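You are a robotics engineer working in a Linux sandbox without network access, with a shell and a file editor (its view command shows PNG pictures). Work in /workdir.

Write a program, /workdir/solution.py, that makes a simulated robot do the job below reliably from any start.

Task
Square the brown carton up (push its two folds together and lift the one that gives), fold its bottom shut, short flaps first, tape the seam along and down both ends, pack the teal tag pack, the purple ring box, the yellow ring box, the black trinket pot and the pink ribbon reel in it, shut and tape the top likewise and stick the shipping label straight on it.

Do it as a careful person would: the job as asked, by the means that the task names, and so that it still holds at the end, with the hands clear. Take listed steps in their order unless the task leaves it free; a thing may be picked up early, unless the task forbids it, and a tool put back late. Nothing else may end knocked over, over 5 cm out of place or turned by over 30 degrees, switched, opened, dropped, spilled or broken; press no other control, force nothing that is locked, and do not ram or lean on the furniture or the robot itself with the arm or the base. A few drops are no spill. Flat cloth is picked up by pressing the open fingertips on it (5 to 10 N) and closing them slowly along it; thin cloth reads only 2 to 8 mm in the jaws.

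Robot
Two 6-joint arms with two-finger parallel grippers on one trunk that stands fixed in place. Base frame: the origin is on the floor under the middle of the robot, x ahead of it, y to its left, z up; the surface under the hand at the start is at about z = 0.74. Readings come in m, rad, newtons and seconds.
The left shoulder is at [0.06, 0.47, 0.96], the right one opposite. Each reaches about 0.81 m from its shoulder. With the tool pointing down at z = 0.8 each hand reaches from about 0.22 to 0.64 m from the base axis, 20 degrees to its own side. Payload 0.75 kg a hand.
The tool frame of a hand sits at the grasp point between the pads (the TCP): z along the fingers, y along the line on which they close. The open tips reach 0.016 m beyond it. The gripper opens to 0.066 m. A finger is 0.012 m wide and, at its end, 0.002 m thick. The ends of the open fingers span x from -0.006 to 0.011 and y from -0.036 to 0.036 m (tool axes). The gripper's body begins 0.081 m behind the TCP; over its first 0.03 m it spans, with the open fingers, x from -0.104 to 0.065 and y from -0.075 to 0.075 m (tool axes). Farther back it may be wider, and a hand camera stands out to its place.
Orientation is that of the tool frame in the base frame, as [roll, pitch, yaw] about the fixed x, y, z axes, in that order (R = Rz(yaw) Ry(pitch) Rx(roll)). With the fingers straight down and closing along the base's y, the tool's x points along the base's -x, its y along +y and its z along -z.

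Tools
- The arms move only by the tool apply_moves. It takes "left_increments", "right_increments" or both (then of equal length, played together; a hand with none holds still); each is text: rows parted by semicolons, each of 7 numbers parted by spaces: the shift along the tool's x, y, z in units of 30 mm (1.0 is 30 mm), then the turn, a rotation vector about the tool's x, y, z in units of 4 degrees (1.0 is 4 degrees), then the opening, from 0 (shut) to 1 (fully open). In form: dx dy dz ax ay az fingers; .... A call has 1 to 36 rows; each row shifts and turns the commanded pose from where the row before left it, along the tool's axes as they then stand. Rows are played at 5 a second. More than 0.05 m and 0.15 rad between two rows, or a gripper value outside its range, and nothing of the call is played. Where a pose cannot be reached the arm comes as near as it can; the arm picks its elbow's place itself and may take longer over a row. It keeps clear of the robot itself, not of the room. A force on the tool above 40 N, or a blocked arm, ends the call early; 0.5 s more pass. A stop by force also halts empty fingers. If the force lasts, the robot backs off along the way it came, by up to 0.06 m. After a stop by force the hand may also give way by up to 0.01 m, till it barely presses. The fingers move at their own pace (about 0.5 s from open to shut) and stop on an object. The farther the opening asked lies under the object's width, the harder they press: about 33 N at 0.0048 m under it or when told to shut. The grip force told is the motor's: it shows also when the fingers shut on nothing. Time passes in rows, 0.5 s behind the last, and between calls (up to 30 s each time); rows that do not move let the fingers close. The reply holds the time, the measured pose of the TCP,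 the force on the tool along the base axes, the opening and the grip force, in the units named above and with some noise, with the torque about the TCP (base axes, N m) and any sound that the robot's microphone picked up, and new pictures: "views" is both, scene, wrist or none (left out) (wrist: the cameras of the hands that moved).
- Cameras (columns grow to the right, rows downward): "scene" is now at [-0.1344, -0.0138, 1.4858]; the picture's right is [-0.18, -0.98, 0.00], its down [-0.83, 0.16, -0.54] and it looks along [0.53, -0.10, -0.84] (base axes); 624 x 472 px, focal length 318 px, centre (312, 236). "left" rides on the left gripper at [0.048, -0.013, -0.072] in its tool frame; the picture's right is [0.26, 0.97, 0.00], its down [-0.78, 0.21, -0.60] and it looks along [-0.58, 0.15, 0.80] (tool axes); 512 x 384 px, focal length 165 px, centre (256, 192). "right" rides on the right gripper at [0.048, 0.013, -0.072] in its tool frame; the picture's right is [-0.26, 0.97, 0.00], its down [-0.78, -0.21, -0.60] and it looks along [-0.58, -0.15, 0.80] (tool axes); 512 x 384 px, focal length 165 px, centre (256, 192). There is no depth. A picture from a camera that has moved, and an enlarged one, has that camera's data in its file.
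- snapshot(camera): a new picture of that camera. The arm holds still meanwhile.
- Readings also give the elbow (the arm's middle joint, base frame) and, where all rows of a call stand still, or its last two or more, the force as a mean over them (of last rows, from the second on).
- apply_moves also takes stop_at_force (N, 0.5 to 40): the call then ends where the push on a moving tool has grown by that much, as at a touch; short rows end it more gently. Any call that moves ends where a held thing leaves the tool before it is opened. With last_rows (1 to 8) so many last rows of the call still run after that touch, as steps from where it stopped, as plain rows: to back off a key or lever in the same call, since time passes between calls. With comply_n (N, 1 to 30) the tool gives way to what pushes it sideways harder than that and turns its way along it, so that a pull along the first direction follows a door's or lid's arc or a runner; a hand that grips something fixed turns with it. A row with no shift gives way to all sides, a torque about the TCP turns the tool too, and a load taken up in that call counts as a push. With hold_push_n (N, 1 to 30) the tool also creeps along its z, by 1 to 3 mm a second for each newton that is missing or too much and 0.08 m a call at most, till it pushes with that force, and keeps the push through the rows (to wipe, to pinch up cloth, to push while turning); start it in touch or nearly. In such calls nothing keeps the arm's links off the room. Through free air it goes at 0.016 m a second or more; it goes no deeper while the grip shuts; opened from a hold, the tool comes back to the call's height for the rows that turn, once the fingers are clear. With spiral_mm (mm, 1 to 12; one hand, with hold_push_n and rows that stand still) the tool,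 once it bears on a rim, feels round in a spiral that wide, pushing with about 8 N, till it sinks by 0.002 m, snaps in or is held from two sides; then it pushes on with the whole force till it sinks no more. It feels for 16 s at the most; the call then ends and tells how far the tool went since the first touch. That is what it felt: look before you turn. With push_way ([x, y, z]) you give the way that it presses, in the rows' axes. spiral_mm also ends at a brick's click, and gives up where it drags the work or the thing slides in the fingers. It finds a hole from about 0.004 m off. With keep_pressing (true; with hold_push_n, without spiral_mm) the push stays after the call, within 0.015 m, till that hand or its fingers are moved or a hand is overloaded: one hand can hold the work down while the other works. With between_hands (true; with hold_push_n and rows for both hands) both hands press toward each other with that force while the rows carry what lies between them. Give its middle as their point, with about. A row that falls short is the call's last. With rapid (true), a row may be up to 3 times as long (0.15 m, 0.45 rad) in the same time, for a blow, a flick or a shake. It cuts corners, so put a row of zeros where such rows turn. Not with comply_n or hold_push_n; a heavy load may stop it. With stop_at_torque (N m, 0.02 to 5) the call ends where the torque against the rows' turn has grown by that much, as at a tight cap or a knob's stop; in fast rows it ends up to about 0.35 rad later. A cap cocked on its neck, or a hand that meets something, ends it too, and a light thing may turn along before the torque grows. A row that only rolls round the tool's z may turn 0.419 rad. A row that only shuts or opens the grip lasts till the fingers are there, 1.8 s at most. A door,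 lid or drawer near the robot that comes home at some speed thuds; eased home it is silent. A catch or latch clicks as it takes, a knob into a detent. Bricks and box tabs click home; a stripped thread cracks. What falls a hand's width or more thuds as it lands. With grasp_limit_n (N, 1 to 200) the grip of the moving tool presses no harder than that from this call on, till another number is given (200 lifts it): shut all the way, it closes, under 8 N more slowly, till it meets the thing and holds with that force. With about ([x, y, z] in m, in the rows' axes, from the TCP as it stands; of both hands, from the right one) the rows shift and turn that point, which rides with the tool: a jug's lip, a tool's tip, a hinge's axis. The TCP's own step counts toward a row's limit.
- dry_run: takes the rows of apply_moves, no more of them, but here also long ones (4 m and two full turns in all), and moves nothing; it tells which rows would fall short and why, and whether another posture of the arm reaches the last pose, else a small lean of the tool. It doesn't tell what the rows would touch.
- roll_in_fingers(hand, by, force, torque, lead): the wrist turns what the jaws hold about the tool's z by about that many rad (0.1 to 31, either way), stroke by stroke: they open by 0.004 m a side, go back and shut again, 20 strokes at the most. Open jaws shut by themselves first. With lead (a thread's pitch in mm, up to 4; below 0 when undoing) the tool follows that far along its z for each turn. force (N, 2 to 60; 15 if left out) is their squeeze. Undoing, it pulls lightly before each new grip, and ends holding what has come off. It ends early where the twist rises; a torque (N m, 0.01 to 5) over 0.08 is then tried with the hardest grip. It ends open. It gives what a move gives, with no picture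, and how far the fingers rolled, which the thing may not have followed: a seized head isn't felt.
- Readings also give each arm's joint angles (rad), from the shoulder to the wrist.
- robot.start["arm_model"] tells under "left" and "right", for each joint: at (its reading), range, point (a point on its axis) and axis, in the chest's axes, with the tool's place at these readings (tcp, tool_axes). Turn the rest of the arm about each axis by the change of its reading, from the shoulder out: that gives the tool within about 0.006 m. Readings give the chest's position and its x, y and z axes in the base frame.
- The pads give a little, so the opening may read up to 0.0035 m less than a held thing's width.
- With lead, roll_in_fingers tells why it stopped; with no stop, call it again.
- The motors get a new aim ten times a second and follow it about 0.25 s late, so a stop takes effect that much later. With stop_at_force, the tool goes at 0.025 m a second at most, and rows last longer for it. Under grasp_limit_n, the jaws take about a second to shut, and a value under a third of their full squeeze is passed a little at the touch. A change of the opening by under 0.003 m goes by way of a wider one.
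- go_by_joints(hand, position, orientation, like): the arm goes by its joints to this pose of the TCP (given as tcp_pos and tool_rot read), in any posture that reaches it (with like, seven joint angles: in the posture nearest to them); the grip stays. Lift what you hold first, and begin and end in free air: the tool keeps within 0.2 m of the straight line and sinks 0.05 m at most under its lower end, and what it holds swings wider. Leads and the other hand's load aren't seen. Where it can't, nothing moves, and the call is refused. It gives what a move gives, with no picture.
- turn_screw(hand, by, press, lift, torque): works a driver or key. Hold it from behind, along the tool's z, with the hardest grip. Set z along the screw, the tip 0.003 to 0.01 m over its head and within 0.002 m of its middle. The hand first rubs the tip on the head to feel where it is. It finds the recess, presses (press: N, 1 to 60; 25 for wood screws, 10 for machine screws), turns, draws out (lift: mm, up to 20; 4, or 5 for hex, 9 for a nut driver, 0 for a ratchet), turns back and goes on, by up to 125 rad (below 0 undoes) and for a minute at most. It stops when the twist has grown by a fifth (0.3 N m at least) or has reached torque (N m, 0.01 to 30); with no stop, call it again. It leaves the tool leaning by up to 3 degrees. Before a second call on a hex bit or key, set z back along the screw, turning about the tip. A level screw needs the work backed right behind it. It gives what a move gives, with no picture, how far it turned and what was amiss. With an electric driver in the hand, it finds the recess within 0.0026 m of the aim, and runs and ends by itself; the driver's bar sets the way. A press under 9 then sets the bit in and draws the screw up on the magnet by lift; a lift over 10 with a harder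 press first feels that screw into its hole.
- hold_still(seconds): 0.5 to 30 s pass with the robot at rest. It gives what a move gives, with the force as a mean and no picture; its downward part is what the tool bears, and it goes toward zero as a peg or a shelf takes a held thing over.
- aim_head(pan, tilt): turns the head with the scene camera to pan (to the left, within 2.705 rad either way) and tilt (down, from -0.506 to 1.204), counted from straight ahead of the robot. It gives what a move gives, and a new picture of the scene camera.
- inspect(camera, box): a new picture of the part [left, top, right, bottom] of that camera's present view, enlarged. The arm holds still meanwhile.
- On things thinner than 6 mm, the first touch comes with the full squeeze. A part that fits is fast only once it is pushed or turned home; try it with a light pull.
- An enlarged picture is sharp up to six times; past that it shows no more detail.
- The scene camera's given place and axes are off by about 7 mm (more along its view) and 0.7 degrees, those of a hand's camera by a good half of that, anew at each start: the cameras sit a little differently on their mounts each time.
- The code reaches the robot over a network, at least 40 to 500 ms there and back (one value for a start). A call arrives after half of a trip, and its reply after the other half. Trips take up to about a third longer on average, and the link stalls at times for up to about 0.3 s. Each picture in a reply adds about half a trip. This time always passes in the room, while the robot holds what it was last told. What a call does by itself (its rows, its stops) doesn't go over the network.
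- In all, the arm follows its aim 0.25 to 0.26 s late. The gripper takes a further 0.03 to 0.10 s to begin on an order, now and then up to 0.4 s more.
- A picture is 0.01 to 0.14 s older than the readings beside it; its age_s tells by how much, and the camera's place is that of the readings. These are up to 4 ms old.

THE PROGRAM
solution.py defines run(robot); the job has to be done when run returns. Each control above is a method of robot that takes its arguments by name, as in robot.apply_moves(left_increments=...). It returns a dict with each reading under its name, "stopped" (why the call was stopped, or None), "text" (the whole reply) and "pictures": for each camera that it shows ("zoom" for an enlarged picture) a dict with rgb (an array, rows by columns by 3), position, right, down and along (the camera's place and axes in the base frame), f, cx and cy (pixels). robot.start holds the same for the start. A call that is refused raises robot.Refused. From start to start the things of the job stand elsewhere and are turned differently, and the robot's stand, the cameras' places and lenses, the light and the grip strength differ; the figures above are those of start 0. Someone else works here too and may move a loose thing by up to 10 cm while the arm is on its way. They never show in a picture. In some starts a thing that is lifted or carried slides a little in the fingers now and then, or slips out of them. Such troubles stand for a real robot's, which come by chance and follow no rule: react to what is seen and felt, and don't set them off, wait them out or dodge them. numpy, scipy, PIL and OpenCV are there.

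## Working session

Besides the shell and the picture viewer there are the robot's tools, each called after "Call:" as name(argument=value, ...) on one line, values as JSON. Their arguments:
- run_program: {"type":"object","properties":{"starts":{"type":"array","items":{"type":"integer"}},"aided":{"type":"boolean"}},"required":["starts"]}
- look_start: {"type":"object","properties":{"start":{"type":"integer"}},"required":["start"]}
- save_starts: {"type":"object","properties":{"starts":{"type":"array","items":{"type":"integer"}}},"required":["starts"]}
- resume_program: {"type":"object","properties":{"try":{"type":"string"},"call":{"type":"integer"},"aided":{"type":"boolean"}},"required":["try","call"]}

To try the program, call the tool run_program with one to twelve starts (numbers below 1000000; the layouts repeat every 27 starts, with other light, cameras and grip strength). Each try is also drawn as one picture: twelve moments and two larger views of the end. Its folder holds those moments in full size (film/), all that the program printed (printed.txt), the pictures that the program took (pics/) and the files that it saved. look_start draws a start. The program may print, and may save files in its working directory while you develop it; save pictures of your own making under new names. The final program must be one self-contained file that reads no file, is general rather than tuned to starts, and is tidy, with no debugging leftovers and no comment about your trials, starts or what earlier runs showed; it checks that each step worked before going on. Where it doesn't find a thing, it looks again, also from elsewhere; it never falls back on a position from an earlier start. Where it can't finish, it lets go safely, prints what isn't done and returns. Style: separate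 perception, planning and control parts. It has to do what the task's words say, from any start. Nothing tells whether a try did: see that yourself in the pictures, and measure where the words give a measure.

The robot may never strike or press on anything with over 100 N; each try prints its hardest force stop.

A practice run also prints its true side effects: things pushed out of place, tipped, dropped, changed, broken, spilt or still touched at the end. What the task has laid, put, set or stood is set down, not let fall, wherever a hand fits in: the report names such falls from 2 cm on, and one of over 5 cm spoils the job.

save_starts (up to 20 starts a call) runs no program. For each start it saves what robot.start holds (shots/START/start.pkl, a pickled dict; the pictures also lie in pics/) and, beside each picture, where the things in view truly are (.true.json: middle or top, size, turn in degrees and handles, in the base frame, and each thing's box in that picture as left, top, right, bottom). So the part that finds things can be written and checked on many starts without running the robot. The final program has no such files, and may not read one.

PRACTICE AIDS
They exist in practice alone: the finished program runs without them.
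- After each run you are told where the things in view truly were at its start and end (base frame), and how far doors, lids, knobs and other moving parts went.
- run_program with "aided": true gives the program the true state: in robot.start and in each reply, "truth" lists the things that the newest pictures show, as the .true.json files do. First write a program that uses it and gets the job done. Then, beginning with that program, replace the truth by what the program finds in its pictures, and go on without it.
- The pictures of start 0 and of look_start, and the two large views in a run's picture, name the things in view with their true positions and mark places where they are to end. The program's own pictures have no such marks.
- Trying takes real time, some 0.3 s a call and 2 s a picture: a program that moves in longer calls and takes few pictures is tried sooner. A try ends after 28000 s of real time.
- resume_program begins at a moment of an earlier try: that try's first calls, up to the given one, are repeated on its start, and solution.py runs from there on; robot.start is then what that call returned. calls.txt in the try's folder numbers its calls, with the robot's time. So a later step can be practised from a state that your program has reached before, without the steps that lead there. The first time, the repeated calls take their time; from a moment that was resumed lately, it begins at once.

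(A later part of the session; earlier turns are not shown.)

```bash
cd /workdir; cat src/p_job.py
```

```text
# ======================================================================================
# The job
# ======================================================================================

def both(pose, hands=HANDS):
    return {hand: pose(hand) for hand in hands}


class Job:
    """Each step looks at the work and says whether it is done; if not, it takes the next action toward that."""

    def __init__(self, robot):
        self.driver = Driver(robot)
        self.eyes = Eyes(self.driver)
        self.carton = Carton('lying', 0.42, -0.12, rad(-90), 2)
        self.goods = {}  # by name, the frames of those that are not yet packed
        self.board = self.label = self.gun = self.places = None
        self.gun_aside = np.zeros(3)  # how far the tape gun has been laid out of the way
        self.gun_stowed = True  # False from going for the tape gun until it's laid back
        self.roller = None  # while the tape gun is held
        self.held = None  # while a good is held: the hand, the good and the grip that it was taken with
        self.doubted = None  # where the last look before a grip did not show the good
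        self.creased = False  # whether the upper short flaps have been folded far in
        self.peeled = False  # whether the left hand holds the label
        self.pressed = False  # whether the label has been pressed down

    def steps(self):
        packing = [('pack the ' + good.name, lambda good=good: self.pack(good), 8) for good in GOODS]
        return [('calibrate the cameras', self.calibrate, 3), ('find the things', self.survey, 2),
                ('square the carton up', self.square_up, 12), ('shut and tape the bottom', self.seal, 12),
                ('turn the carton over', self.turn_over, 10), ('open the top', self.open_top, 7), *packing,
                ('shut and tape the top', self.seal, 12), ('stick the label on', self.stick_label, 5),
                ('put the tape gun back', self.stow_gun, 4)]

    @property
    def closing(self):
        return self.places.closing[self.carton.stance]

    def persist(self, step, rounds):
        for _ in range(rounds):
            try:
                self.mark()  # DEV
                if step():
                    return True
            except Trouble as trouble:
                print('Trying again, as %s.' % trouble)
                if not self.withdraw():
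                    break
        return False

    # ---- Getting out of the way, and looking ----

    def park(self, hands=HANDS):
        self.driver.glide(both(lambda hand: PARKED * MIRROR[hand], hands))

    def clear_off(self, hands=HANDS):
        """Draw the hands back along their fingers, lift them over the work and park them."""
        def way(hand):
            arm = self.driver.arms[hand]
            if np.abs(arm.posture - PARKED * MIRROR[hand]).max() < 0.1:
                return [arm.posture]
            back = arm.model.carried(arm.posture, -0.05 * arm.aim.R[:, 2])
            return [back, arm.model.carried(back, max(0, 1.02 - arm.model.tool(back).p[2]) * Z), PARKED * MIRROR[hand]]

        self.driver.glide(both(way, hands))

    def withdraw(self):
        """Put back what is held, let go of the carton and park. Says whether that was done."""
        for _ in range(3):
            try:
                if self.roller:
                    self.put_gun_back()
                if self.held:
                    self.put_good_back()
                for hand, arm in self.driver.arms.items():
                    if arm.opening < 0.03 and not (hand == 'left' and self.peeled):
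                        self.driver.grip(hand, min(OPEN, max(0.035, arm.width + 0.012)))
                self.clear_off()
                return True
            except Trouble as trouble:
                print('Withdrawing again, as %s.' % trouble)
        return False

    def views(self, point, radius, hands=HANDS):
        """Pictures of a place: as things stand, then with the free hands out of the way, then from those hands."""
        yield self.eyes.zoom(point, radius)
        if hands:
            self.clear_off(hands)
        yield self.eyes.zoom(point, radius + 0.05)
        for hand in hands:
            self.driver.glide({hand: SURVEY[2 if SIDE[hand] * point[1] < 0.3 else 0] * MIRROR[hand]})
            picture = self.eyes.look(hand)
            self.park([hand])
            yield picture

    def see(self, thing, centre, reach, hands=HANDS):
        floor = self.floor if isinstance(thing, Good) else lambda point: centre[2]
        for picture in self.views(centre + thing.height * Z, reach + 0.06, hands):
            frame, quality = thing.find(picture, centre, reach, floor)
            if quality > thing.sure_fit:
                return frame
        raise Trouble('the %s is not to be seen' % thing.name)

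    def floor(self, point):
        on_board = self.board is None or np.all(np.abs(self.board.local(point)[:2]) < BOARD_HALF[:2])
        return TABLE + BOARD_HEIGHT * on_board

    def see_carton(self, *others, free=HANDS):
        """Look for the carton as it is expected, then farther around and also as the others."""
        expected = self.carton
        found, quality = find_carton(self.eyes.zoom(expected.mouth.p, 0.2), [expected], 0.03, rad(10))
        if quality < 0.52 or not found.is_at(expected.place, 0.025, 12):
            for picture in self.views(expected.walls.p, 0.3, free):
                found, quality = find_carton(picture, [expected, *others], 0.16, rad(45))
                if quality > 0.4:
                    found, quality = max((found, quality), find_carton(self.eyes.zoom(found.mouth.p, 0.2), [found], 0.01, 0.05),
                                         key=lambda result: result[1])
                if quality > 0.45:
                    break
            else:
                raise Trouble('the carton is not to be seen')
        self.carton = found
        self.told(found, quality)  # DEV
        return found

    def confirm_carton(self):
        """With the hands about to touch the carton, make sure that it's still where it was seen."""
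        now = carton_now(self.eyes.zoom(self.carton.mouth.p, 0.27), self.carton)
        if not now.is_at(self.carton.place, 0.012, 5):
            self.carton = now
            raise Trouble('the carton is no longer where it was seen')

    def calibrate(self):
        self.eyes.aim_head(-0.12, 0.88)
        shots = []
        for posture in SURVEY:
            self.driver.glide(both(lambda hand: posture * MIRROR[hand]))
            self.driver.call('hold_still', seconds=0.5)
            shots += [self.eyes.raw(hand) for hand in HANDS]
        self.park()
        for point, radius in (((0.7, -0.1, 0.87), 0.17), ((0.47, 0.17, 0.77), 0.17), ((0.45, -0.3, 0.76), 0.22)):
            shots.append(self.eyes.raw('scene', self.eyes.box_around(vec(*point), radius)))
        return self.eyes.learn(shots) < 0.012

    def survey(self):
        self.goods = {good.name: self.see(good, vec(0.42, 0.16, TABLE), 0.18) for good in GOODS}
        middle = np.mean([frame.p for frame in self.goods.values()], 0)
        for picture in self.views(middle, 0.2):
            board, quality = fit_rigid(Edges(picture), BOARD, level(*middle[:2], 0), 0.05, math.pi / 2)
            if quality > 0.45:
                self.board, self.places = board, Places(board)
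                self.label = self.see(LABEL, vec(0.62, 0.15, TABLE + FEEDER_HEIGHT), 0.16)
                self.gun = self.see(GUN, vec(0.5, -0.5, TABLE), 0.2)
                return True
        raise Trouble('the board is not to be seen')

    # ---- Squaring the carton up ----

    def square_up(self):
        if not self.stow_gun():
            return False
        other = Carton('upended', *self.places.shearing.p[:2], 0, 35) if self.carton.stance == 'lying' else \
            Carton('lying', 0, 0, 0, 30).at(self.places.flat)
        carton = self.see_carton(other)
        if carton.stance == 'upended':
            if abs(carton.shear - 90) < 7:
                return True
            self.pinch()
            self.shear()
        elif carton.shear > 23 and carton.is_at(self.places.flat.shifted(0.04 * X), 0.06, 20):
            self.stand_up()
            self.see_carton(free=[])
            self.pinch(['left'])
            self.shear()
        elif carton.shear > 9 and carton.is_at(self.places.flat, 0.05, 20):
            self.squeeze()
        elif self.places.gun_shift(self.gun).any() and not self.gun_aside.any():
            self.take_gun()
            self.put_gun_back(self.places.gun_shift(self.gun))
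        elif not self.places.is_laid_out(carton.place) or not self.eyes.calibration.touches:
            self.drag()
        elif carton.far > -12:
            self.bend_flap()
        else:
            self.lift_fold()
        return False

    def drag(self):
        """Slide the flat carton to the work place under the finger tips; their height on it refines the calibration."""
        d, start, goal = self.driver, self.carton.place, self.places.flat
        leans = drag_leans(start, goal)
        if 'right' not in leans:
            raise Trouble('the carton is out of reach')
        if 'left' not in leans:
            goal = start.shifted(goal.at(DRAG_SPOTS['left']) - start.at(DRAG_SPOTS['left']))

        def tips(sheet, up=0.0):
            return both(lambda hand: drag_pose(sheet, hand, leans[hand], up), leans)

        d.glide({hand: [tips(start, 0.12)[hand], tips(start, 0.04)[hand]] for hand in leans}, opening=SHUT)
        self.confirm_carton()
        ways = both(lambda hand: np.linalg.norm(goal.at(DRAG_SPOTS[hand]) - start.at(DRAG_SPOTS[hand])) + 0.005, leans)
        press = both(lambda hand: -(4 + 7.5 * ways[hand] / max(ways.values())) * Z, leans)
        d.go(tips(start, 0.012), speed=0.08)
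        d.move(tips(start), speed=0.05)
        d.move(tips(start), push=press)
        ends = both(lambda hand: goal.at(start.local(d.arms[hand].pose.p)), leans)
        aims = tips(goal)
        for _ in range(3):
            d.move(aims, push=press, speed=0.05, rest=1)
            print('  short', [((ends[h] - d.arms[h].pose.p) * 1000).round() for h in leans])  # DEV
            aims = both(lambda hand: aims[hand].shifted((ends[hand] - d.arms[hand].pose.p) * (1, 1, 0)), leans)
        d.move(tips(goal), push=press, speed=0.05, rest=1)
        self.show('dragged', leans)  # DEV
        touches = both(lambda hand: (d.arms[hand].read_joints, lowest_spot(d.arms[hand].pose.R), goal.at(DRAG_SPOTS[hand])[2]), leans)
        print('  touch', {h: round(1000 * (d.arms[h].pose.at(t[1])[2] - t[2]), 1) for h, t in touches.items()}, leans)  # DEV
        d.go(tips(goal, 0.05))
        self.carton = self.carton.at(goal)
        if self.carton.shear < 7:
            self.eyes.calibration.touches.update(touches)
            self.eyes.refit()

    def slip_under_flap(self):
        """Feel with the right hand's lower finger for the gap between the two layers of flaps."""
        d, sheet = self.driver, self.carton.place
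        for up in (0, 0.0015, -0.0015, 0.003):
            for radius in (0.085, 0.08):
                d.go({'right': flap_scoop(sheet, radius, up=up)}, speed=0.04, rest=1)
            d.move({'right': flap_scoop(sheet, 0.064, up=up)}, speed=0.025, rest=1)
            self.show('under %s' % up, ['right'])  # DEV
            if (d.right.aim.p - d.right.pose.p) @ sheet.R[:, 1] < 0.007:
                return
        raise Trouble('the finger does not get under the flap')

    def bend_flap(self):
        """Bend the upper left flap up, so that the one under it can be held down."""
        d, sheet = self.driver, self.carton.place
        d.glide({'left': wall_pin(sheet, -0.09, 0.13), 'right': flap_scoop(sheet, 0.09, up=0.1, x=0.05)}, opening={'left': 0.04, 'right': OPEN})
        d.go({'left': wall_pin(sheet, -0.025, 0.04), 'right': flap_scoop(sheet, 0.09, up=0.054)})
        self.confirm_carton()
        d.go({'left': wall_pin(sheet, -0.025, 0.016), 'right': flap_scoop(sheet, 0.09, up=0.014)}, speed=0.08)
        d.move({'left': wall_pin(sheet, -0.025, 0)}, speed=0.05)
        d.move({'left': wall_pin(sheet, -0.025, 0)}, push={'left': -14 * Z})
        self.slip_under_flap()
        d.move({'right': [flap_scoop(sheet, 0.06, angle) for angle in (8, 25, 45, 60)]}, speed=0.05, rest=5)
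        d.move({'right': [flap_scoop(sheet, 0.06, 45), flap_scoop(sheet, 0.065, 25), flap_scoop(sheet, 0.1, 10)]}, speed=0.05)
        d.go({'left': wall_pin(sheet, -0.04, 0.11), 'right': flap_scoop(sheet, 0.095, up=0.1, x=0.2)})
        self.carton = self.carton.but(far=-20)

    def lift_fold(self):
        """Hold the lower layer down and lift the right fold, which gives, out of the dead flat."""
        d, sheet = self.driver, self.carton.place
        d.glide({'left': [flap_pin(sheet, -0.135, 0.12), flap_pin(sheet, -0.135, 0.05)],
                 'right': [fold_scoop(sheet, 0.16, up=0.12), fold_scoop(sheet, 0.162, up=0.05)]},
                opening={'left': SHUT, 'right': OPEN})
        self.confirm_carton()
        d.go({'left': flap_pin(sheet, -0.135, 0.012), 'right': fold_scoop(sheet, 0.162, up=0.012)}, speed=0.06)
        d.go({'left': flap_pin(sheet, -0.128, 0.004), 'right': fold_scoop(sheet, 0.162, up=0.004)}, speed=0.04)
        d.move({'left': [flap_pin(sheet, -0.11, 0.004), flap_pin(sheet, -0.11, 0)]}, speed=0.04)
        d.move({'left': flap_pin(sheet, -0.11, 0)}, push={'left': -16 * Z})
        d.go({'right': fold_scoop(sheet, 0.16)}, speed=0.03, rest=1)
        d.move({'right': fold_scoop(sheet, 0.145)}, speed=0.04)
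        self.show('under', ['right'])  # DEV
        arc = ((0.145, 5), (0.143, 10), (0.139, 20), (0.136, 35), (0.136, 50))
        d.move({'right': [fold_scoop(sheet, *spot) for spot in arc]}, speed=0.05)
        self.show('lifted')  # DEV
        d.move({'right': [fold_scoop(sheet, 0.136, angle) for angle in (35, 20)]}, speed=0.05)
        d.move({'right': [fold_scoop(sheet, 0.14, 8), fold_scoop(sheet, 0.17, up=0.027, lean=35)]}, speed=0.06)
        d.go({'left': [flap_pin(sheet, -0.14, 0.012), flap_pin(sheet, -0.14, 0.1)], 'right': fold_scoop(sheet, 0.19, up=0.09, lean=10)})
        self.carton = self.carton.but(shear=16)

    def squeeze(self):
        """Push the two folds together until the carton is square, and let it spring back."""
        d, sheet, rest = self.driver, self.carton.place, self.carton.shear
        pushes = {'left': left_fold_push, 'right': right_fold_push}

        def push(hand, shear):
            return pushes[hand](sheet.shifted(np.interp(shear, (30, 60), (0, 1)) * self.places.slide), shear)

        d.glide({'left': [left_fold_push(sheet, rest, 0.013, 0.12), left_fold_push(sheet, rest, 0.013, 0.05)],
                 'right': [right_fold_push(sheet, rest, 0.015).shifted(up * Z) for up in (0.09, 0.05)]}, opening={'left': SHUT, 'right': 0.044})
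        self.confirm_carton()
        d.go({'left': left_fold_push(sheet, rest, 0.01, 0.001), 'right': right_fold_push(sheet, rest, 0.012)}, speed=0.05)
< truncated lines 284-602 >
... - 0.02, z, 45))
        d.go({'right': roller.tool_for(gun_pose(mouth, -0.165, -0.02, 52))}, speed=0.05)
        self.put_gun_back()
        self.carton = self.carton.but(left=90, right=90)

    def is_taped(self):
        """Look for the tape on the seam and the near end, and with the right hand's camera on the far end."""
        mouth = self.carton.mouth
        picture = self.eyes.zoom(mouth.at(0, 0, -0.02), 0.13)
        shares = {name: tape_share(picture, mouth, name) for name in ('seam', 'near end')}
        self.driver.glide({'right': [far_end_view(mouth).shifted(vec(-0.04, -0.06, 0.08)), far_end_view(mouth)]}, opening=OPEN)
        shares['far end'] = tape_share(self.eyes.look('right'), mouth, 'far end')
        self.clear_off(['right'])
        print('  shares', shares)  # DEV
        bare = [name for name, share in shares.items() if share < 0.85]
        if bare:
            print('The tape has gaps on the %s.' % ' and the '.join(bare))
        return not bare

    # ---- Turning the carton over and packing it ----

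    def turn_over(self):
        if not self.stow_gun():
            return False
        shut = self.carton.but(left=90, near=90, right=90, far=90)
        stances = [shut.but(stance='upended'), shut.but(stance='on end'), Carton('upright', shut.x, shut.y, shut.yaw)]
        carton = self.see_carton(*(other for other in stances if other.stance != shut.stance))
        if carton.stance == 'upright':
            return True
        if carton.stance == 'upended':
            self.carry(stances[1], 0 * Z, -50, 60, 0.06)
        else:
            self.carry(stances[2], vec(-0.025, 0, 0.03), -65, 52, 0.03)
        return False

    def carry(self, goal, spot, pitch, lean, lift):
        """Clasp the carton at a spot off its middle and set it on the closing place, pitched away to its next stance if the goal has that."""
        d, goal = self.driver, goal.at(self.places.closing[goal.stance])
        start, end = (Pose(carton.walls.p, carton.place.R) for carton in (self.carton, goal))
        swing = 0 if goal.stance == self.carton.stance else 90

        def hands(frame, share, gap=0.0):
            return both(lambda hand: clasp(frame @ Pose(turn(Y, rad(share * swing)) @ spot), hand, pitch + share * swing, gap, lean))

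        def aloft(share):
            between = start.toward(end, share)
            return hands(Pose((*between.p[:2], start.p[2] + lift), between.R), share)

        beside = hands(start, 0, 0.04)
        way = both(lambda hand: [aloft(share)[hand] for share in np.linspace(0, 1, 7)])
        d.glide(both(lambda hand: [ARMS[hand].start_for([beside[hand].shifted(up * (Z + 0.5 * SIDE[hand] * Y)), *way[hand]]) for up in (0.1, 0)]),
                opening=OPEN)
        self.confirm_carton()
        press = both(lambda hand: -7 * SIDE[hand] * start.R[:, 1])
        d.go(hands(start, 0, 0.012))
        d.move(hands(start, 0), speed=0.04)
        d.move(hands(start, 0), push=press, rest=1)
        d.move(aloft(0), push=press, speed=0.08)
        d.move(way, push=press)
        self.carton = goal
        d.move(hands(end.shifted(0.002 * Z), 1), push=press, speed=0.06, rest=1)
        d.go(hands(end, 1, 0.03), speed=0.08)
        d.go({hand: pose.shifted(0.12 * Z) for hand, pose in hands(end, 1, 0.05).items()})
        self.clear_off()

    def open_top(self):
        carton = self.see_carton()
        if max(carton.near, carton.far) > -15 and carton.is_at(self.closing, 0.025, 8):
            self.spread_short_flaps()
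        elif max(carton.near, carton.far) > -15:
            self.pinch()
            self.set_down(self.closing, 0.006)
        elif max(carton.left, carton.right) > -38:
            self.pinch()
            self.splay(self.places.packing, left=106)
        else:
            return True
        return False

    def spread_short_flaps(self):
        d, mouth = self.driver, self.carton.mouth.shifted(-0.002 * Z)

        def push(hand, angle, out=0.0, up=0.0):
            return short_flap_push(mouth, hand, angle, -1, 24, out, up)

        d.glide(both(lambda hand: push(hand, 0, -0.017, 0.065)), opening=SHUT)
        self.confirm_carton()
        d.go(both(lambda hand: push(hand, 0, -0.017)))
        d.move(both(lambda hand: [push(hand, angle) for angle in (0, -20, -40, -60, -75)]), speed=0.08, rest=5)
        d.move(both(lambda hand: [push(hand, angle) for angle in (-55, -35, -15)]), speed=0.08)
        d.go(both(lambda hand: push(hand, 0, up=0.075)))
        self.carton = self.carton.but(near=-28, far=-32)
        self.clear_off()

    def pack(self, good):
        """The right hand packs; what it cannot take from where it stands, the left hand sets before it."""
        frame = self.see_good(good)
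        carton = self.see_carton()
        if not carton.is_at(self.places.packing, 0.03, 10):
            self.pinch()
            self.set_down(self.places.packing, 0.006)
            return False
        lean = math.copysign(15, SLOTS[good.name][1])
        pick = best_pick('right', good, frame, {lean: way_into(carton, good, lean)}, self.obstacles(good))
        if pick:
            return self.put_in(good, *pick)
        if not self.move_good(good, self.places.relays) and not self.make_room(good):
            raise Trouble('no hand can get at the %s' % good.name)
        return False

    def see_good(self, good):
        self.goods[good.name] = self.see(good, self.goods[good.name].p, 0.13)
        return self.goods[good.name]

    def others(self, good):
        return [other for other in GOODS if other is not good and other.name in self.goods]

    def obstacles(self, good):
        return sum((other.body.placed(self.goods[other.name]) for other in self.others(good)),
                   BASE_PLATE + FEEDER.placed(self.label) + self.carton.figure)

    def make_room(self, good):
        """Set one of the good's nearest neighbours on a spare spot. Says whether that was done."""
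        frame = self.goods[good.name]
        for other in sorted(self.others(good), key=lambda other: self.see_good(other).gap(frame)[0])[:2]:
            obstacles = self.obstacles(other)
            spots = [spot for spot in self.places.spare if spot.gap(frame)[0] > 0.1]
            if self.move_good(other, sorted(spots, key=lambda spot: -obstacles.distance(other.body.placed(spot).lines[:, 0]))):
                return True
        return False

    def move_good(self, good, spots):
        """With the left hand, set the good on the first of the spots that is free. Says whether that was done."""
        d, frame, obstacles = self.driver, self.goods[good.name], self.obstacles(good)
        for spot in spots:
            ways = ways_down(good, spot, obstacles) if spot.gap(frame)[0] > 0.02 else {}
            pick = best_pick('left', good, frame, ways, obstacles)
            if pick:
                grip, way = pick
                self.take('left', good, grip, way)
                d.go({'left': way[:2]})
                self.check_grip()
                d.move({'left': way[2]}, speed=0.05)
                self.let_go(spot, OPEN)
                d.go({'left': way[0]})
                self.clear_off(['left'])
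                return True
        return False

    def take(self, hand, good, grip, then):
        """Grip the good, after a last look from just over it, and draw it up."""
        d, model, frame = self.driver, ARMS[hand], self.goods[good.name]
        q = model.start_for([over(grip, 0.09), grip, *then])
        d.glide({hand: [model.carried(q, 0.08 * Z), q]}, opening=good.opening)
        d.go({hand: over(grip, 0.05)})
        seen_twice = self.doubted is not None and self.doubted.gap(frame)[0] < 0.005
        if not good.is_at(self.eyes.look(hand), frame, 0.012, 0.3 if seen_twice else good.plain_fit):
            self.doubted = frame
            raise Trouble('the %s is no longer where it was seen' % good.name)
        d.go({hand: grip}, speed=0.06)
        d.grip(hand, SHUT)
        self.held = hand, good, grip
        self.check_grip()
        d.go({hand: over(grip, 0.09)})
        self.check_grip()

    def is_gripped(self):
        hand, good, _ = self.held
        return -0.007 < self.driver.arms[hand].width - good.width < 0.003

    def check_grip(self):
        if not self.is_gripped():
            raise Trouble('the %s is not in the fingers' % self.held[1].name)

    def let_go(self, frame, opening):
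        hand, good, _ = self.held
        self.goods[good.name], self.held = frame, None
        self.driver.grip(hand, opening)

    def put_good_back(self):
        """Set the held good down where it was taken; if it has slipped out, it's to be looked for under the hand."""
        d, (hand, good, grip) = self.driver, self.held
        arm = d.arms[hand]
        print('  BACK', hand, good.name, arm.width, arm.pose, T(good.name))  # DEV
        if arm.width < 0.01:
            return self.let_go(level(*arm.pose.p[:2], 0), good.opening)
        if np.linalg.norm((arm.aim.p - grip.p)[:2]) > 0.03:
            d.go({hand: arm.aim.shifted(max(0, (0.95 if hand == 'right' else 0.86) - arm.aim.p[2]) * Z)})
            d.glide({hand: arm.nearest(over(grip, 0.09))})
        d.move({hand: grip}, speed=0.06)
        self.let_go(self.goods[good.name], OPEN)

    def put_in(self, good, grip, way):
        d, model = self.driver, ARMS['right']
        self.take('right', good, grip, [])
        d.glide({'right': [model.carried(d.right.posture, (way[0].p[2] - d.right.aim.p[2]) * Z), model.start_for(way)]})
        d.go({'right': way[1]})
        self.check_grip()
        d.move({'right': way[2:]}, speed=0.05)
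        self.show('set', ['right'])  # DEV
        slot = self.carton.place @ Pose((*SLOTS[good.name][:2], 0.008))
        self.let_go(slot, d.right.width + 0.009)
        d.go({'right': way[1]})
        inside = good.is_at(self.eyes.look('right'), slot, 0.025, 0.28)
        d.go({'right': way[0]})
        self.park(['right'])
        if not inside:
            raise Trouble('the %s is not seen in the carton' % good.name)
        del self.goods[good.name]
        return True

    # ---- The label ----

    def stick_label(self):
        carton = self.see_carton()
        goal = carton.mouth @ LABEL_SPOT
        label, quality = LABEL.find(self.eyes.zoom(goal.p, 0.15), goal.p, 0.05, lambda point: goal.p[2])
        if self.peeled:
            self.driver.glide({'left': ARMS['left'].start_for([label_held(goal, 36, up=0.1), label_held(goal, 0)])})
            self.lay_label()
        elif quality > 0.4 and self.pressed:
            askew = abs(deg(wrap(label.yaw - goal.yaw, math.pi)))
            print('The label lies %.0f degrees askew, %.0f mm from its spot.' % (askew, 1000 * label.gap(goal)[0]))
            return askew < 8
        elif quality > 0.4:
            self.press_label(Pose(label.p, goal.R))
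        elif not carton.is_at(self.closing, 0.04, 15):
            self.carry(carton, 0 * Z, -10, 60, 0.02)
        else:
            self.take_label()
            self.lay_label()
        return False

    def take_label(self):
        """Pinch the end that stands out from the feeder and draw the label off."""
        d = self.driver
        label = self.label = self.see(LABEL, self.label.p, 0.12)
        grip = label_nip(label)
        course = [*(grip.backed(0.07).shifted(up * Z) for up in (0.1, 0.03)), grip, label_held(self.carton.mouth @ LABEL_SPOT, 0)]
        d.glide({'left': ARMS['left'].chain(course)[:2]}, opening=0.024)
        d.go({'left': grip.backed(0.055).shifted(-0.01 * Z)})
        now, quality = LABEL.find(self.eyes.zoom(label.p, 0.1), label.p, 0.02, lambda point: label.p[2])
        if quality < 0.3 or now.gap(label)[0] > 0.012:
            raise Trouble('the label is no longer where it was seen')
        d.go({'left': grip.backed(0.03).shifted(-0.008 * Z)}, speed=0.06)
        d.go({'left': grip}, speed=0.04)
        self.show('at label', ['left'])  # DEV
        d.move({'left': [(label_nip(label, 0, 0.002), 0.01), (label_held(label, 0), SHUT)]}, speed=0.03, rest=3)
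        self.show('pinched', ['left']); print('  ', T('shipping label'))  # DEV
        self.peeled = True
        d.go({'left': [label_nip(label, 0.02, 0.018), label_nip(label, 0.04, 0.07), label_nip(label, 0.1, 0.12)]}, speed=0.05)
        now, quality = LABEL.find(self.eyes.zoom(label.p, 0.1), label.p, 0.02, lambda point: label.p[2])
        if quality > 0.6 and now.gap(label)[0] < 0.008:
            self.peeled = False
            raise Trouble('the label is still on the feeder')

    def lay_label(self):
        """Lay the label down from its far edge on, and draw the fingers from under it while the other hand holds it."""
        d, goal = self.driver, self.carton.mouth @ LABEL_SPOT
        d.go({'left': label_held(goal, 36, up=0.05)})
        d.glide({'right': label_press(goal, 0.05, 0.13).shifted(-0.06 * Y)}, opening=0.04)
        self.confirm_carton()
        self.snap('hanging')  # DEV
        d.go({'left': label_held(goal, 36, up=0.012)}, speed=0.06)
        d.move({'left': [label_held(goal, droop, 37 - droop / 2) for droop in (34, 26, 18, 10, 2)]}, speed=0.03, rest=1)
        self.snap('laid')  # DEV
        d.go({'right': label_press(goal, 0.035, 0.02)})
        d.move({'right': label_press(goal, 0.035)}, speed=0.04)
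        d.move({'right': label_press(goal, 0.035)}, push={'right': -8 * Z}, rest=2)
        self.peeled = False
        opened = d.left.aim.shifted(0.006 * d.left.aim.R[:, 1])
        d.move({'left': (opened, 0.012)}, speed=0.02, rest=2)
        self.snap('opened')  # DEV
        d.go({'left': [opened.shifted(goal.R @ vec(-back, 0, up)) for back, up in ((0.024, 0.002), (0.04, 0.025), (0.05, 0.06))]}, speed=0.04)
        self.snap('withdrawn')  # DEV
        self.clear_off(['left'])
        self.press_label(goal)

    def press_label(self, label):
        """Dab the label down all over; rubbing would drag the carton along."""
        d = self.driver
        if not d.right.push.any():
            d.glide({'right': [label_press(label, 0.046, up) for up in (0.12, 0.05)]})
        for opening, along in ((0.02, np.linspace(0.046, -0.046, 5)), (0.054, np.linspace(-0.046, 0.046, 5))):
            for x in along:
                d.go({'right': [d.right.aim.shifted(0.012 * Z), (label_press(label, x, 0.012), opening)]}, rest=1)
                d.move({'right': label_press(label, x)}, speed=0.04)
                d.move({'right': label_press(label, x)}, push={'right': -8 * Z}, rest=1)
            self.snap('pressed')  # DEV
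        d.go({'right': d.right.aim.shifted(0.02 * Z)})
        self.pressed = True
        self.clear_off()


def run(robot):
    job = Job(robot)
    steps = job.steps()
    for k, (name, step, rounds) in enumerate(steps):
        if not job.persist(step, rounds):
            print('Not done: %s.' % '; '.join(name for name, _, _ in steps[k:]))
            break
    else:
        print('The carton is packed, taped and labelled.')
    job.withdraw()
```

```bash
cd /workdir; sed -n 280,606p src/p_job.py
```

```text
        d.glide({'left': [left_fold_push(sheet, rest, 0.013, 0.12), left_fold_push(sheet, rest, 0.013, 0.05)],
                 'right': [right_fold_push(sheet, rest, 0.015).shifted(up * Z) for up in (0.09, 0.05)]}, opening={'left': SHUT, 'right': 0.044})
        self.confirm_carton()
        d.go({'left': left_fold_push(sheet, rest, 0.01, 0.001), 'right': right_fold_push(sheet, rest, 0.012)}, speed=0.05)
        for force, shears in ((3, [rest]), (5, [rest + 5, 30, 45]), (2, [60, 75, 84] + [84] * 8 + [75, 60, 45]), (0, [30])):
            d.move(both(lambda hand: [push(hand, shear) for shear in shears]),
                   speed=0.06, push=both(lambda hand: SIDE[hand] * force * sheet.R[:, 0]))
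        aside = right_fold_push(sheet, 30, 0.02)
        d.go({'left': [left_fold_push(sheet, 30, 0.01, 0.008), left_fold_push(sheet, 30, 0.015, 0.15)], 'right': [aside, aside.shifted(0.08 * Z)]})
        self.carton = self.carton.but(shear=31)

    def stand_up(self):
        """Take the lying carton by its upper long flap and stand it on its top flaps. The hand keeps its hold."""
        d, carton = self.driver, self.carton
        grip = flap_grip(carton, 'right', 0, 33).shifted(0.002 * Z)
        before = grip.shifted(0.004 * Z - 0.037 * carton.place.R[:, 1])
        d.glide({'left': PARKED * MIRROR['left'], 'right': before.shifted(0.07 * Z)}, opening=0.05)
        self.confirm_carton()
        d.go({'right': before})
        d.go({'right': grip}, speed=0.05)
        spot = carton.mouth.local(grip.p)
        d.move({'right': [(Pose(tipped(carton, tilt).at(spot), grip.R), opening)
                          for tilt, opening in ((4, 0.03), (9, 0.016), (14, 0.007), (16, SHUT))]}, speed=0.08, rest=2)
        self.check_pinch(['right'])
        held = carton.mouth.inv() @ flap_grip(carton, 'right', 3)
        path = [mouth @ held for mouth in raising(carton, self.places.shearing)]
        d.move({'right': path}, speed=0.1, rest=3)
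        self.show('hanging', ['right'])  # DEV
        d.move({'right': path[-1].shifted(-0.04 * Z)}, speed=0.05)
        self.carton = Carton('upended', 0, 0, 0, carton.shear + 4, far=carton.far).at(self.places.shearing)
        d.move({'right': path[-1].shifted(-0.007 * Z)}, speed=0.05)

    def pinch(self, hands=HANDS):
        """Take hold of the standing carton's long flaps."""
        d, carton = self.driver, self.carton
        rests = both(lambda hand: -getattr(carton, hand))

        def way(hand, lean):
            grip = flap_grip(carton, hand, rests[hand] + 4, lean)
            out = carton.mouth.R @ vec(0, SIDE[hand] * sin(rests[hand]), cos(rests[hand]))
            return [grip.shifted(0.06 * out + 0.04 * Z + 0.04 * SIDE[hand] * Y), grip.shifted(0.055 * out), grip.shifted(0.04 * out), grip]

        def least_lean(hand):
            leans = max(28, rests[hand] + 3) + vec(0, 8, 16, 24)
            return next((lean for lean in leans if ARMS[hand].reaches(way(hand, lean))), leans[-1])

        leans = both(least_lean)
        ways = both(lambda hand: way(hand, leans[hand]), hands)
        d.glide({hand: poses[:2] for hand, poses in ways.items()}, opening=0.05)
        self.confirm_carton()
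        d.go({hand: poses[2] for hand, poses in ways.items()})
        d.go({hand: poses[3] for hand, poses in ways.items()}, speed=0.06)

        def closing(hand):
            splays = np.interp((0.4, 0.68, 0.92, 1), (0, 1), (rests[hand], leans[hand] - 3))
            if hand not in hands:
                return [flap_grip(carton, hand, splay) for splay in splays]
            return [(flap_grip(carton, hand, splay, leans[hand]), opening) for splay, opening in zip(splays, (0.03, 0.015, 0.006, SHUT))]

        d.move(both(closing), rest=2)
        self.check_pinch(HANDS)
        self.carton = carton.but(left=3 - leans['left'], right=3 - leans['right'])

    def check_pinch(self, hands):
        print('  pinch', [round(self.driver.arms[hand].width * 1000, 1) for hand in hands])  # DEV
        if not all(0.0008 < self.driver.arms[hand].width < 0.012 for hand in hands):
            raise Trouble('a flap is not in the fingers')

    def shape(self, *stages, up=0.004, **options):
        """With both long flaps pinched, take the carton through the given stages, a little off the table."""
        self.driver.move(both(lambda hand: [flap_grip(stage, hand, -getattr(stage, hand)).shifted(up * Z) for stage in stages]), **options)
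        self.carton = stages[-1]

    def shear(self):
        """Shear the pinched carton well past square, as it springs back, and bring it to the closing place."""
        carton = self.carton.but(left=-25, right=-25).at(self.places.shearing)
        peak = 152 if carton.shear < 90 else 70
        self.shape(*(carton.but(shear=shear) for shear in np.linspace(carton.shear, peak, 8)), speed=0.05, rest=24)
        self.shape(*(carton.but(shear=shear) for shear in np.linspace(peak, 90, 5)), speed=0.05)
        self.splay(self.closing)

    def splay(self, place, left=72, right=102):
        """Bend the pinched long flaps outward, so that they stay out of the way, and leave the carton at the place."""
        start, up = self.carton, 0.09 if self.carton.stance == 'upright' else 0.004
        self.shape(start, up=up, speed=0.08)
        self.shape(start.at(self.closing), up=up, speed=0.06)
        self.shape(*(self.carton.but(left=start.left - share * (left + start.left), right=start.right - share * (right + start.right))
                     for share in np.linspace(0.2, 1, 5)), up=up, rest=12)
        eased = self.carton.but(left=-0.53 * left - 2, right=-0.53 * right - 4)
        self.shape(eased.but(left=(eased.left - left) / 2, right=(eased.right - right) / 2), eased, up=up)
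        self.set_down(place, min(up, 0.03))

    def set_down(self, place, up):
        """Carry the pinched carton to the place and let go."""
        d, carton = self.driver, self.carton.at(place)
        self.shape(carton, up=up, speed=0.1)
        self.shape(carton, up=0.001, speed=0.06)
        d.move(both(lambda hand: (d.arms[hand].aim, 0.04)), rest=2)
        d.go(both(lambda hand: d.arms[hand].aim.backed(0.06)))
        self.clear_off()

    # ---- Shutting and taping ----

    def seal(self):
        carton = self.see_carton()
        shut, placed = min(carton.left, carton.right) > 70, carton.is_at(self.closing, 0.025, 8)
        if shut and placed and self.is_taped():
            return True
        if not self.stow_gun():
            return False
        if shut and not placed:
            self.carry(carton, 0 * Z, -10, 60, 0.02)
        elif shut:
            self.driver.glide({'left': straddle(carton.mouth, 0.07)}, opening=OPEN)
            self.confirm_carton()
            self.bear_down(straddle(carton.mouth, 0))
            self.tape()
        elif max(carton.left, carton.right) > 20:
            self.fold()
            self.tape()
        elif carton.left > -15 or carton.right > -35:
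            self.pinch()
            self.splay(self.closing)
        elif not placed:
            self.pinch()
            self.set_down(self.closing, 0.006)
        elif carton.near < 52 or not self.creased:
            self.crease_short_flaps()
        else:
            self.fold()
            self.tape()
        return False

    def crease_short_flaps(self):
        """Fold the short flaps far in, so that they stay half shut."""
        d, mouth = self.driver, self.carton.mouth
        starts = both(lambda hand: -40) if self.carton.stance == 'upright' else {'left': 0, 'right': min(0, self.carton.far)}

        def push(hand, angle, out=0.0, up=0.0):
            return short_flap_push(mouth, hand, angle, 1, np.interp(angle, (0, 60, 135), (32, 23, 15 if hand == 'left' else 21)), out, up)

        d.glide(both(lambda hand: [push(hand, starts[hand], 0.028, 0.05).shifted(back * (Z + SIDE[hand] * Y)) for back in (0.05, 0)]), opening=SHUT)
        self.confirm_carton()
        d.go(both(lambda hand: push(hand, starts[hand], 0.028)))
        d.move(both(lambda hand: [push(hand, angle) for angle in (starts[hand], 0, 20, 40, 60, 80, 100, 115, 127)]), speed=0.08, rest=45)
        self.show('creased')  # DEV
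        self.creased = max(d.left.lag, d.right.lag) < 0.02
        d.move(both(lambda hand: [push(hand, angle) for angle in (105, 85, 65, 45)]), speed=0.08)
        d.go(both(lambda hand: push(hand, 20, up=0.055)))
        self.carton = self.carton.but(near=62, far=62)
        self.clear_off()

    def fold(self):
        """Shut the short flaps, then the long ones, and leave the left hand holding them down."""
        d, carton, mouth = self.driver, self.carton, self.carton.mouth
        self.creased = False
        starts = both(lambda hand: min(55, getattr(carton, hand) - 12))
        outside = both(lambda hand: [long_flap_push(mouth, hand, starts[hand], 0.04, 0.09), long_flap_push(mouth, hand, starts[hand], 0.03)])

        def close(hand, force):
            d.move({hand: [long_flap_push(mouth, hand, angle) for angle in np.linspace(starts[hand], 82, 8)]}, speed=0.06)
            d.move({hand: long_flap_push(mouth, hand, 90)}, speed=0.06, push={hand: -force * Z})
            self.show('closed', [hand])  # DEV
            if d.arms[hand].lag > 0.015:
                raise Trouble('the %s flap does not go down' % hand)

        if carton.left < 35:
            d.glide({'left': outside['left'], 'right': [wedge(mouth, 0.11), wedge(mouth, 0.06)]}, opening=OPEN)
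            self.confirm_carton()
            d.go({'left': outside['left'][1], 'right': wedge(mouth, 0.035)})
            d.move({'right': (wedge(mouth, -0.003), 0.06)}, speed=0.04)
            for up, opening in ((-0.005, 0.06), (-0.016, 0.053), (-0.028, 0.047)):
                d.move({'right': (wedge(mouth, up), opening)}, speed=0.03, rest=1, push={'right': -8 * Z})
            self.show('wedged', ['right'])  # DEV
            if d.right.pose.p[2] > d.right.aim.p[2]:
                raise Trouble('the short flaps do not go down')
            close('left', 14)
            d.grip('right', 0.02)
            d.go({'right': wedge(mouth, 0.1)})
        else:
            d.glide({'left': outside['left']}, opening=OPEN)
            self.confirm_carton()
            close('left', 14)
        self.carton = carton.but(left=90, near=95, far=95)
        d.glide({'right': outside['right']}, opening=OPEN)
        d.go({'right': outside['right'][1]})
        close('right', 12)
        self.carton = self.carton.but(right=90)
        d.go({'left': [long_flap_push(mouth, 'left', 70), long_flap_push(mouth, 'left', 45), long_flap_push(mouth, 'left', 35, up=0.035),
                       long_flap_push(mouth, 'left', 35, up=0.035).shifted(-0.07 * X)]})
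        d.glide({'left': d.left.nearest(straddle(mouth, 0.07))})
        self.bear_down(straddle(mouth, 0))
        d.go({'right': long_flap_push(mouth, 'right', 90, 0.05, 0.06)})
        self.park(['right'])
        self.show('straddled', ['left'])  # DEV
        picture = self.eyes.zoom(mouth.p, 0.2)
        self.carton = carton_now(picture, self.carton.but(shear=90))
        self.told(self.carton, 0)  # DEV
        if d.left.lag > 0.012 or find_carton(picture, [self.carton], 0.005, 0.02)[0].right < 75:
            raise Trouble('the long flaps do not stay shut')

    def bear_down(self, pose):
        """Hold the carton down with the left hand."""
        self.driver.move({'left': pose}, speed=0.06)
        self.driver.move({'left': pose}, push={'left': -22 * Z})

    def take_gun(self):
        """Pick the gun up by its handle, loosely at first, so that it sinks against the hand and can slip no further."""
        d, model = self.driver, ARMS['right']
        self.gun_stowed = False
        for _ in range(4):
            seen = self.see(GUN, self.gun.p, 0.12, ['right'])
            self.gun, q = seen, gun_pick(seen)
            high = model.carried(q, vec(-0.02, 0, 0.13))
            d.glide({'right': [np.r_[high[:4], max(high[4], 0.3), high[5]], high, model.carried(q, vec(-0.01, 0, 0.05))]}, opening=OPEN)
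            now, quality = GUN.find(self.eyes.look('right'), self.gun.p, 0.12)
            if quality < 0.4 or now.gap(self.gun)[0] < 0.012 and now.gap(self.gun)[1] < rad(8):
                d.glide({'right': q}, speed=0.06)
                if 0.018 < d.grip('right', SHUT, grasp_limit_n=9) < 0.027:
                    break
                d.grip('right', OPEN, grasp_limit_n=200)
            self.clear_off(['right'])
        else:
            raise Trouble('the tape gun cannot be gripped')
        self.roller = Roller(d, self.eyes)
        d.glide({'right': [model.carried(q, up * Z) for up in (0.06, 0.12)]}, speed=0.05)
        d.grip('right', SHUT, grasp_limit_n=200)
        d.call('hold_still', seconds=1)
        self.roller.hold = self.roller.look()

    def put_gun_back(self, aside=0 * Z):
        d, model = self.driver, ARMS['right']
        if d.right.width > 0.015:
            self.gun, self.gun_aside = self.gun.shifted(aside - self.gun_aside), aside
            q = gun_pick(self.gun @ Pose(-GUN_CREEP * X))
            if d.right.aim.gap(model.tool(q))[0] > 0.16:
                if self.carton.mouth.local(d.right.aim.at(self.roller.hold.p))[1] > -0.1:
                    self.roller.lift_off()
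                self.clear_off(['left'])
                d.glide({'right': [model.solve(self.roller.tool_for(gun_ready(self.carton.mouth))), model.carried(q, 0.17 * Z)]})
            d.glide({'right': model.carried(q, 0.1 * Z)})
            d.glide({'right': [model.carried(q, up * Z) for up in (0.05, 0.001)]}, speed=0.04)
            self.show('gun down', ['right'])  # DEV
            if d.right.pose.gap(model.tool(q))[0] > 0.025:
                raise Trouble('the tape gun does not go down on the table')
            self.gun_stowed = d.right.width > 0.015
        self.roller = None
        d.right.carry()
        d.grip('right', 0.05, grasp_limit_n=200)
        self.clear_off()

    def stow_gun(self):
        """If the tape gun has been dropped, lay it back in its place. Says whether it's there already."""
        if self.gun_stowed:
            return True
        d, home, gun = self.driver, self.gun.shifted(-self.gun_aside), self.see_fallen_gun()
        self.gun, self.gun_aside = home, np.zeros(3)
        shift, angle = (gun @ GUN_LYING.inv()).gap(home)
        print('  stow', round(shift, 3), round(deg(angle)), T('red tape gun'))  # DEV
        self.gun_stowed = shift < 0.025 and angle < rad(12)
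        if not self.gun_stowed:
            q, poses = gun_fetch(gun, home, BASE_PLATE + self.carton.figure)
            d.glide({'right': [ARMS['right'].carried(q, 0.1 * Z), q]}, opening=OPEN)
            d.go({'right': poses[1]}, speed=0.06)
            if not 0.018 < d.grip('right', SHUT, grasp_limit_n=10) < 0.027:
                raise Trouble('the tape gun is not in the fingers')
            self.fetching(poses)  # DEV
            d.move({'right': poses[2:]}, speed=0.08, rest=1)
            d.grip('right', OPEN, grasp_limit_n=200)
            self.clear_off(['right'])
        return self.gun_stowed

    def see_fallen_gun(self):
        centre = vec(0.52, -0.4, TABLE)
        for picture in self.views(centre, 0.36):
            gun, quality = fallen_gun(picture, centre, 0.4)
            if quality > 0.36:
                handle = gun.at(HANDLE_MIDDLE)
                gun, quality = fallen_gun(self.eyes.zoom(gun.at(HUB), 0.22), handle, 0.07)
                if quality > 0.42:
                    return gun
        raise Trouble('the tape gun is not to be seen')

    def tape(self):
        """Lay one strip up the far end, along the seam and down the near end, and cut it there.

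        Tape is heard to rip off the roll as it's laid, but for a strip's beginning; where it isn't, the roller presses harder.
        """
        d, model, mouth = self.driver, ARMS['right'], self.carton.mouth
        self.take_gun()
        roller = self.roller
        d.glide({'right': [model.carried(gun_pick(self.gun), 0.17 * Z), model.solve(roller.tool_for(gun_ready(mouth)))]})
        self.mark('gun')  # DEV

        def fly(spots):
            for spot in spots:
                roller.roll(gun_pose(mouth, *spot))

        def lay(spots, force, boosts=(1, 1.15, 1.3)):
            for spot in spots:
                any(roller.press(gun_pose(mouth, *spot), boost * mouth.R @ force) for boost in boosts)

        beyond = gun_pose(mouth, 0.145, 0.025, 20)
        d.go({'right': [roller.tool_for(gun) for gun in (beyond.shifted(vec(0, -0.1, 0.01)), beyond, gun_pose(mouth, 0.14, -0.02, 12))]})
        fly([(0.138, -0.044, 5), (0.128, *UP_FAR_END[0][1:])])
        lay(UP_FAR_END[:1], -5.5 * X, [1])
        lay(UP_FAR_END[1:], -6 * X)
        mouth = mouth.shifted(roller.depth)
        fly(ROUND_FAR_CORNER)
        lay(ALONG_SEAM[:2], -6.5 * Z)
        d.go({'left': [straddle(mouth, 0.05), straddle(mouth, 0.07).shifted(vec(-0.03, 0.12, 0))]})
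        self.park(['left'])
        lay(ALONG_SEAM[2:5], -6.5 * Z)
        d.glide({'left': [top_pin(mouth, 0.12).shifted(0.15 * Y), top_pin(mouth, 0.07).shifted(0.05 * Y)]})
        d.go({'left': top_pin(mouth, 0.02)})
        self.bear_down(top_pin(mouth, 0))
        lay(ALONG_SEAM[5:], -6.5 * Z)
        self.mark('edge')  # DEV
        fly(ROUND_NEAR_CORNER)
        lay(DOWN_NEAR_END, 6 * X)
        x, z, _ = DOWN_NEAR_END[-1]
        any('snap' in roller.roll(gun_pose(mouth, x, z, lean), mouth.R @ (4 * X)) for lean in (47, 41, 36, 32))
        roller.roll(gun_pose(mouth, x - 0.02, z, 45))
        d.go({'right': roller.tool_for(gun_pose(mouth, -0.165, -0.02, 52))}, speed=0.05)
        self.put_gun_back()
        self.carton = self.carton.but(left=90, right=90)
```

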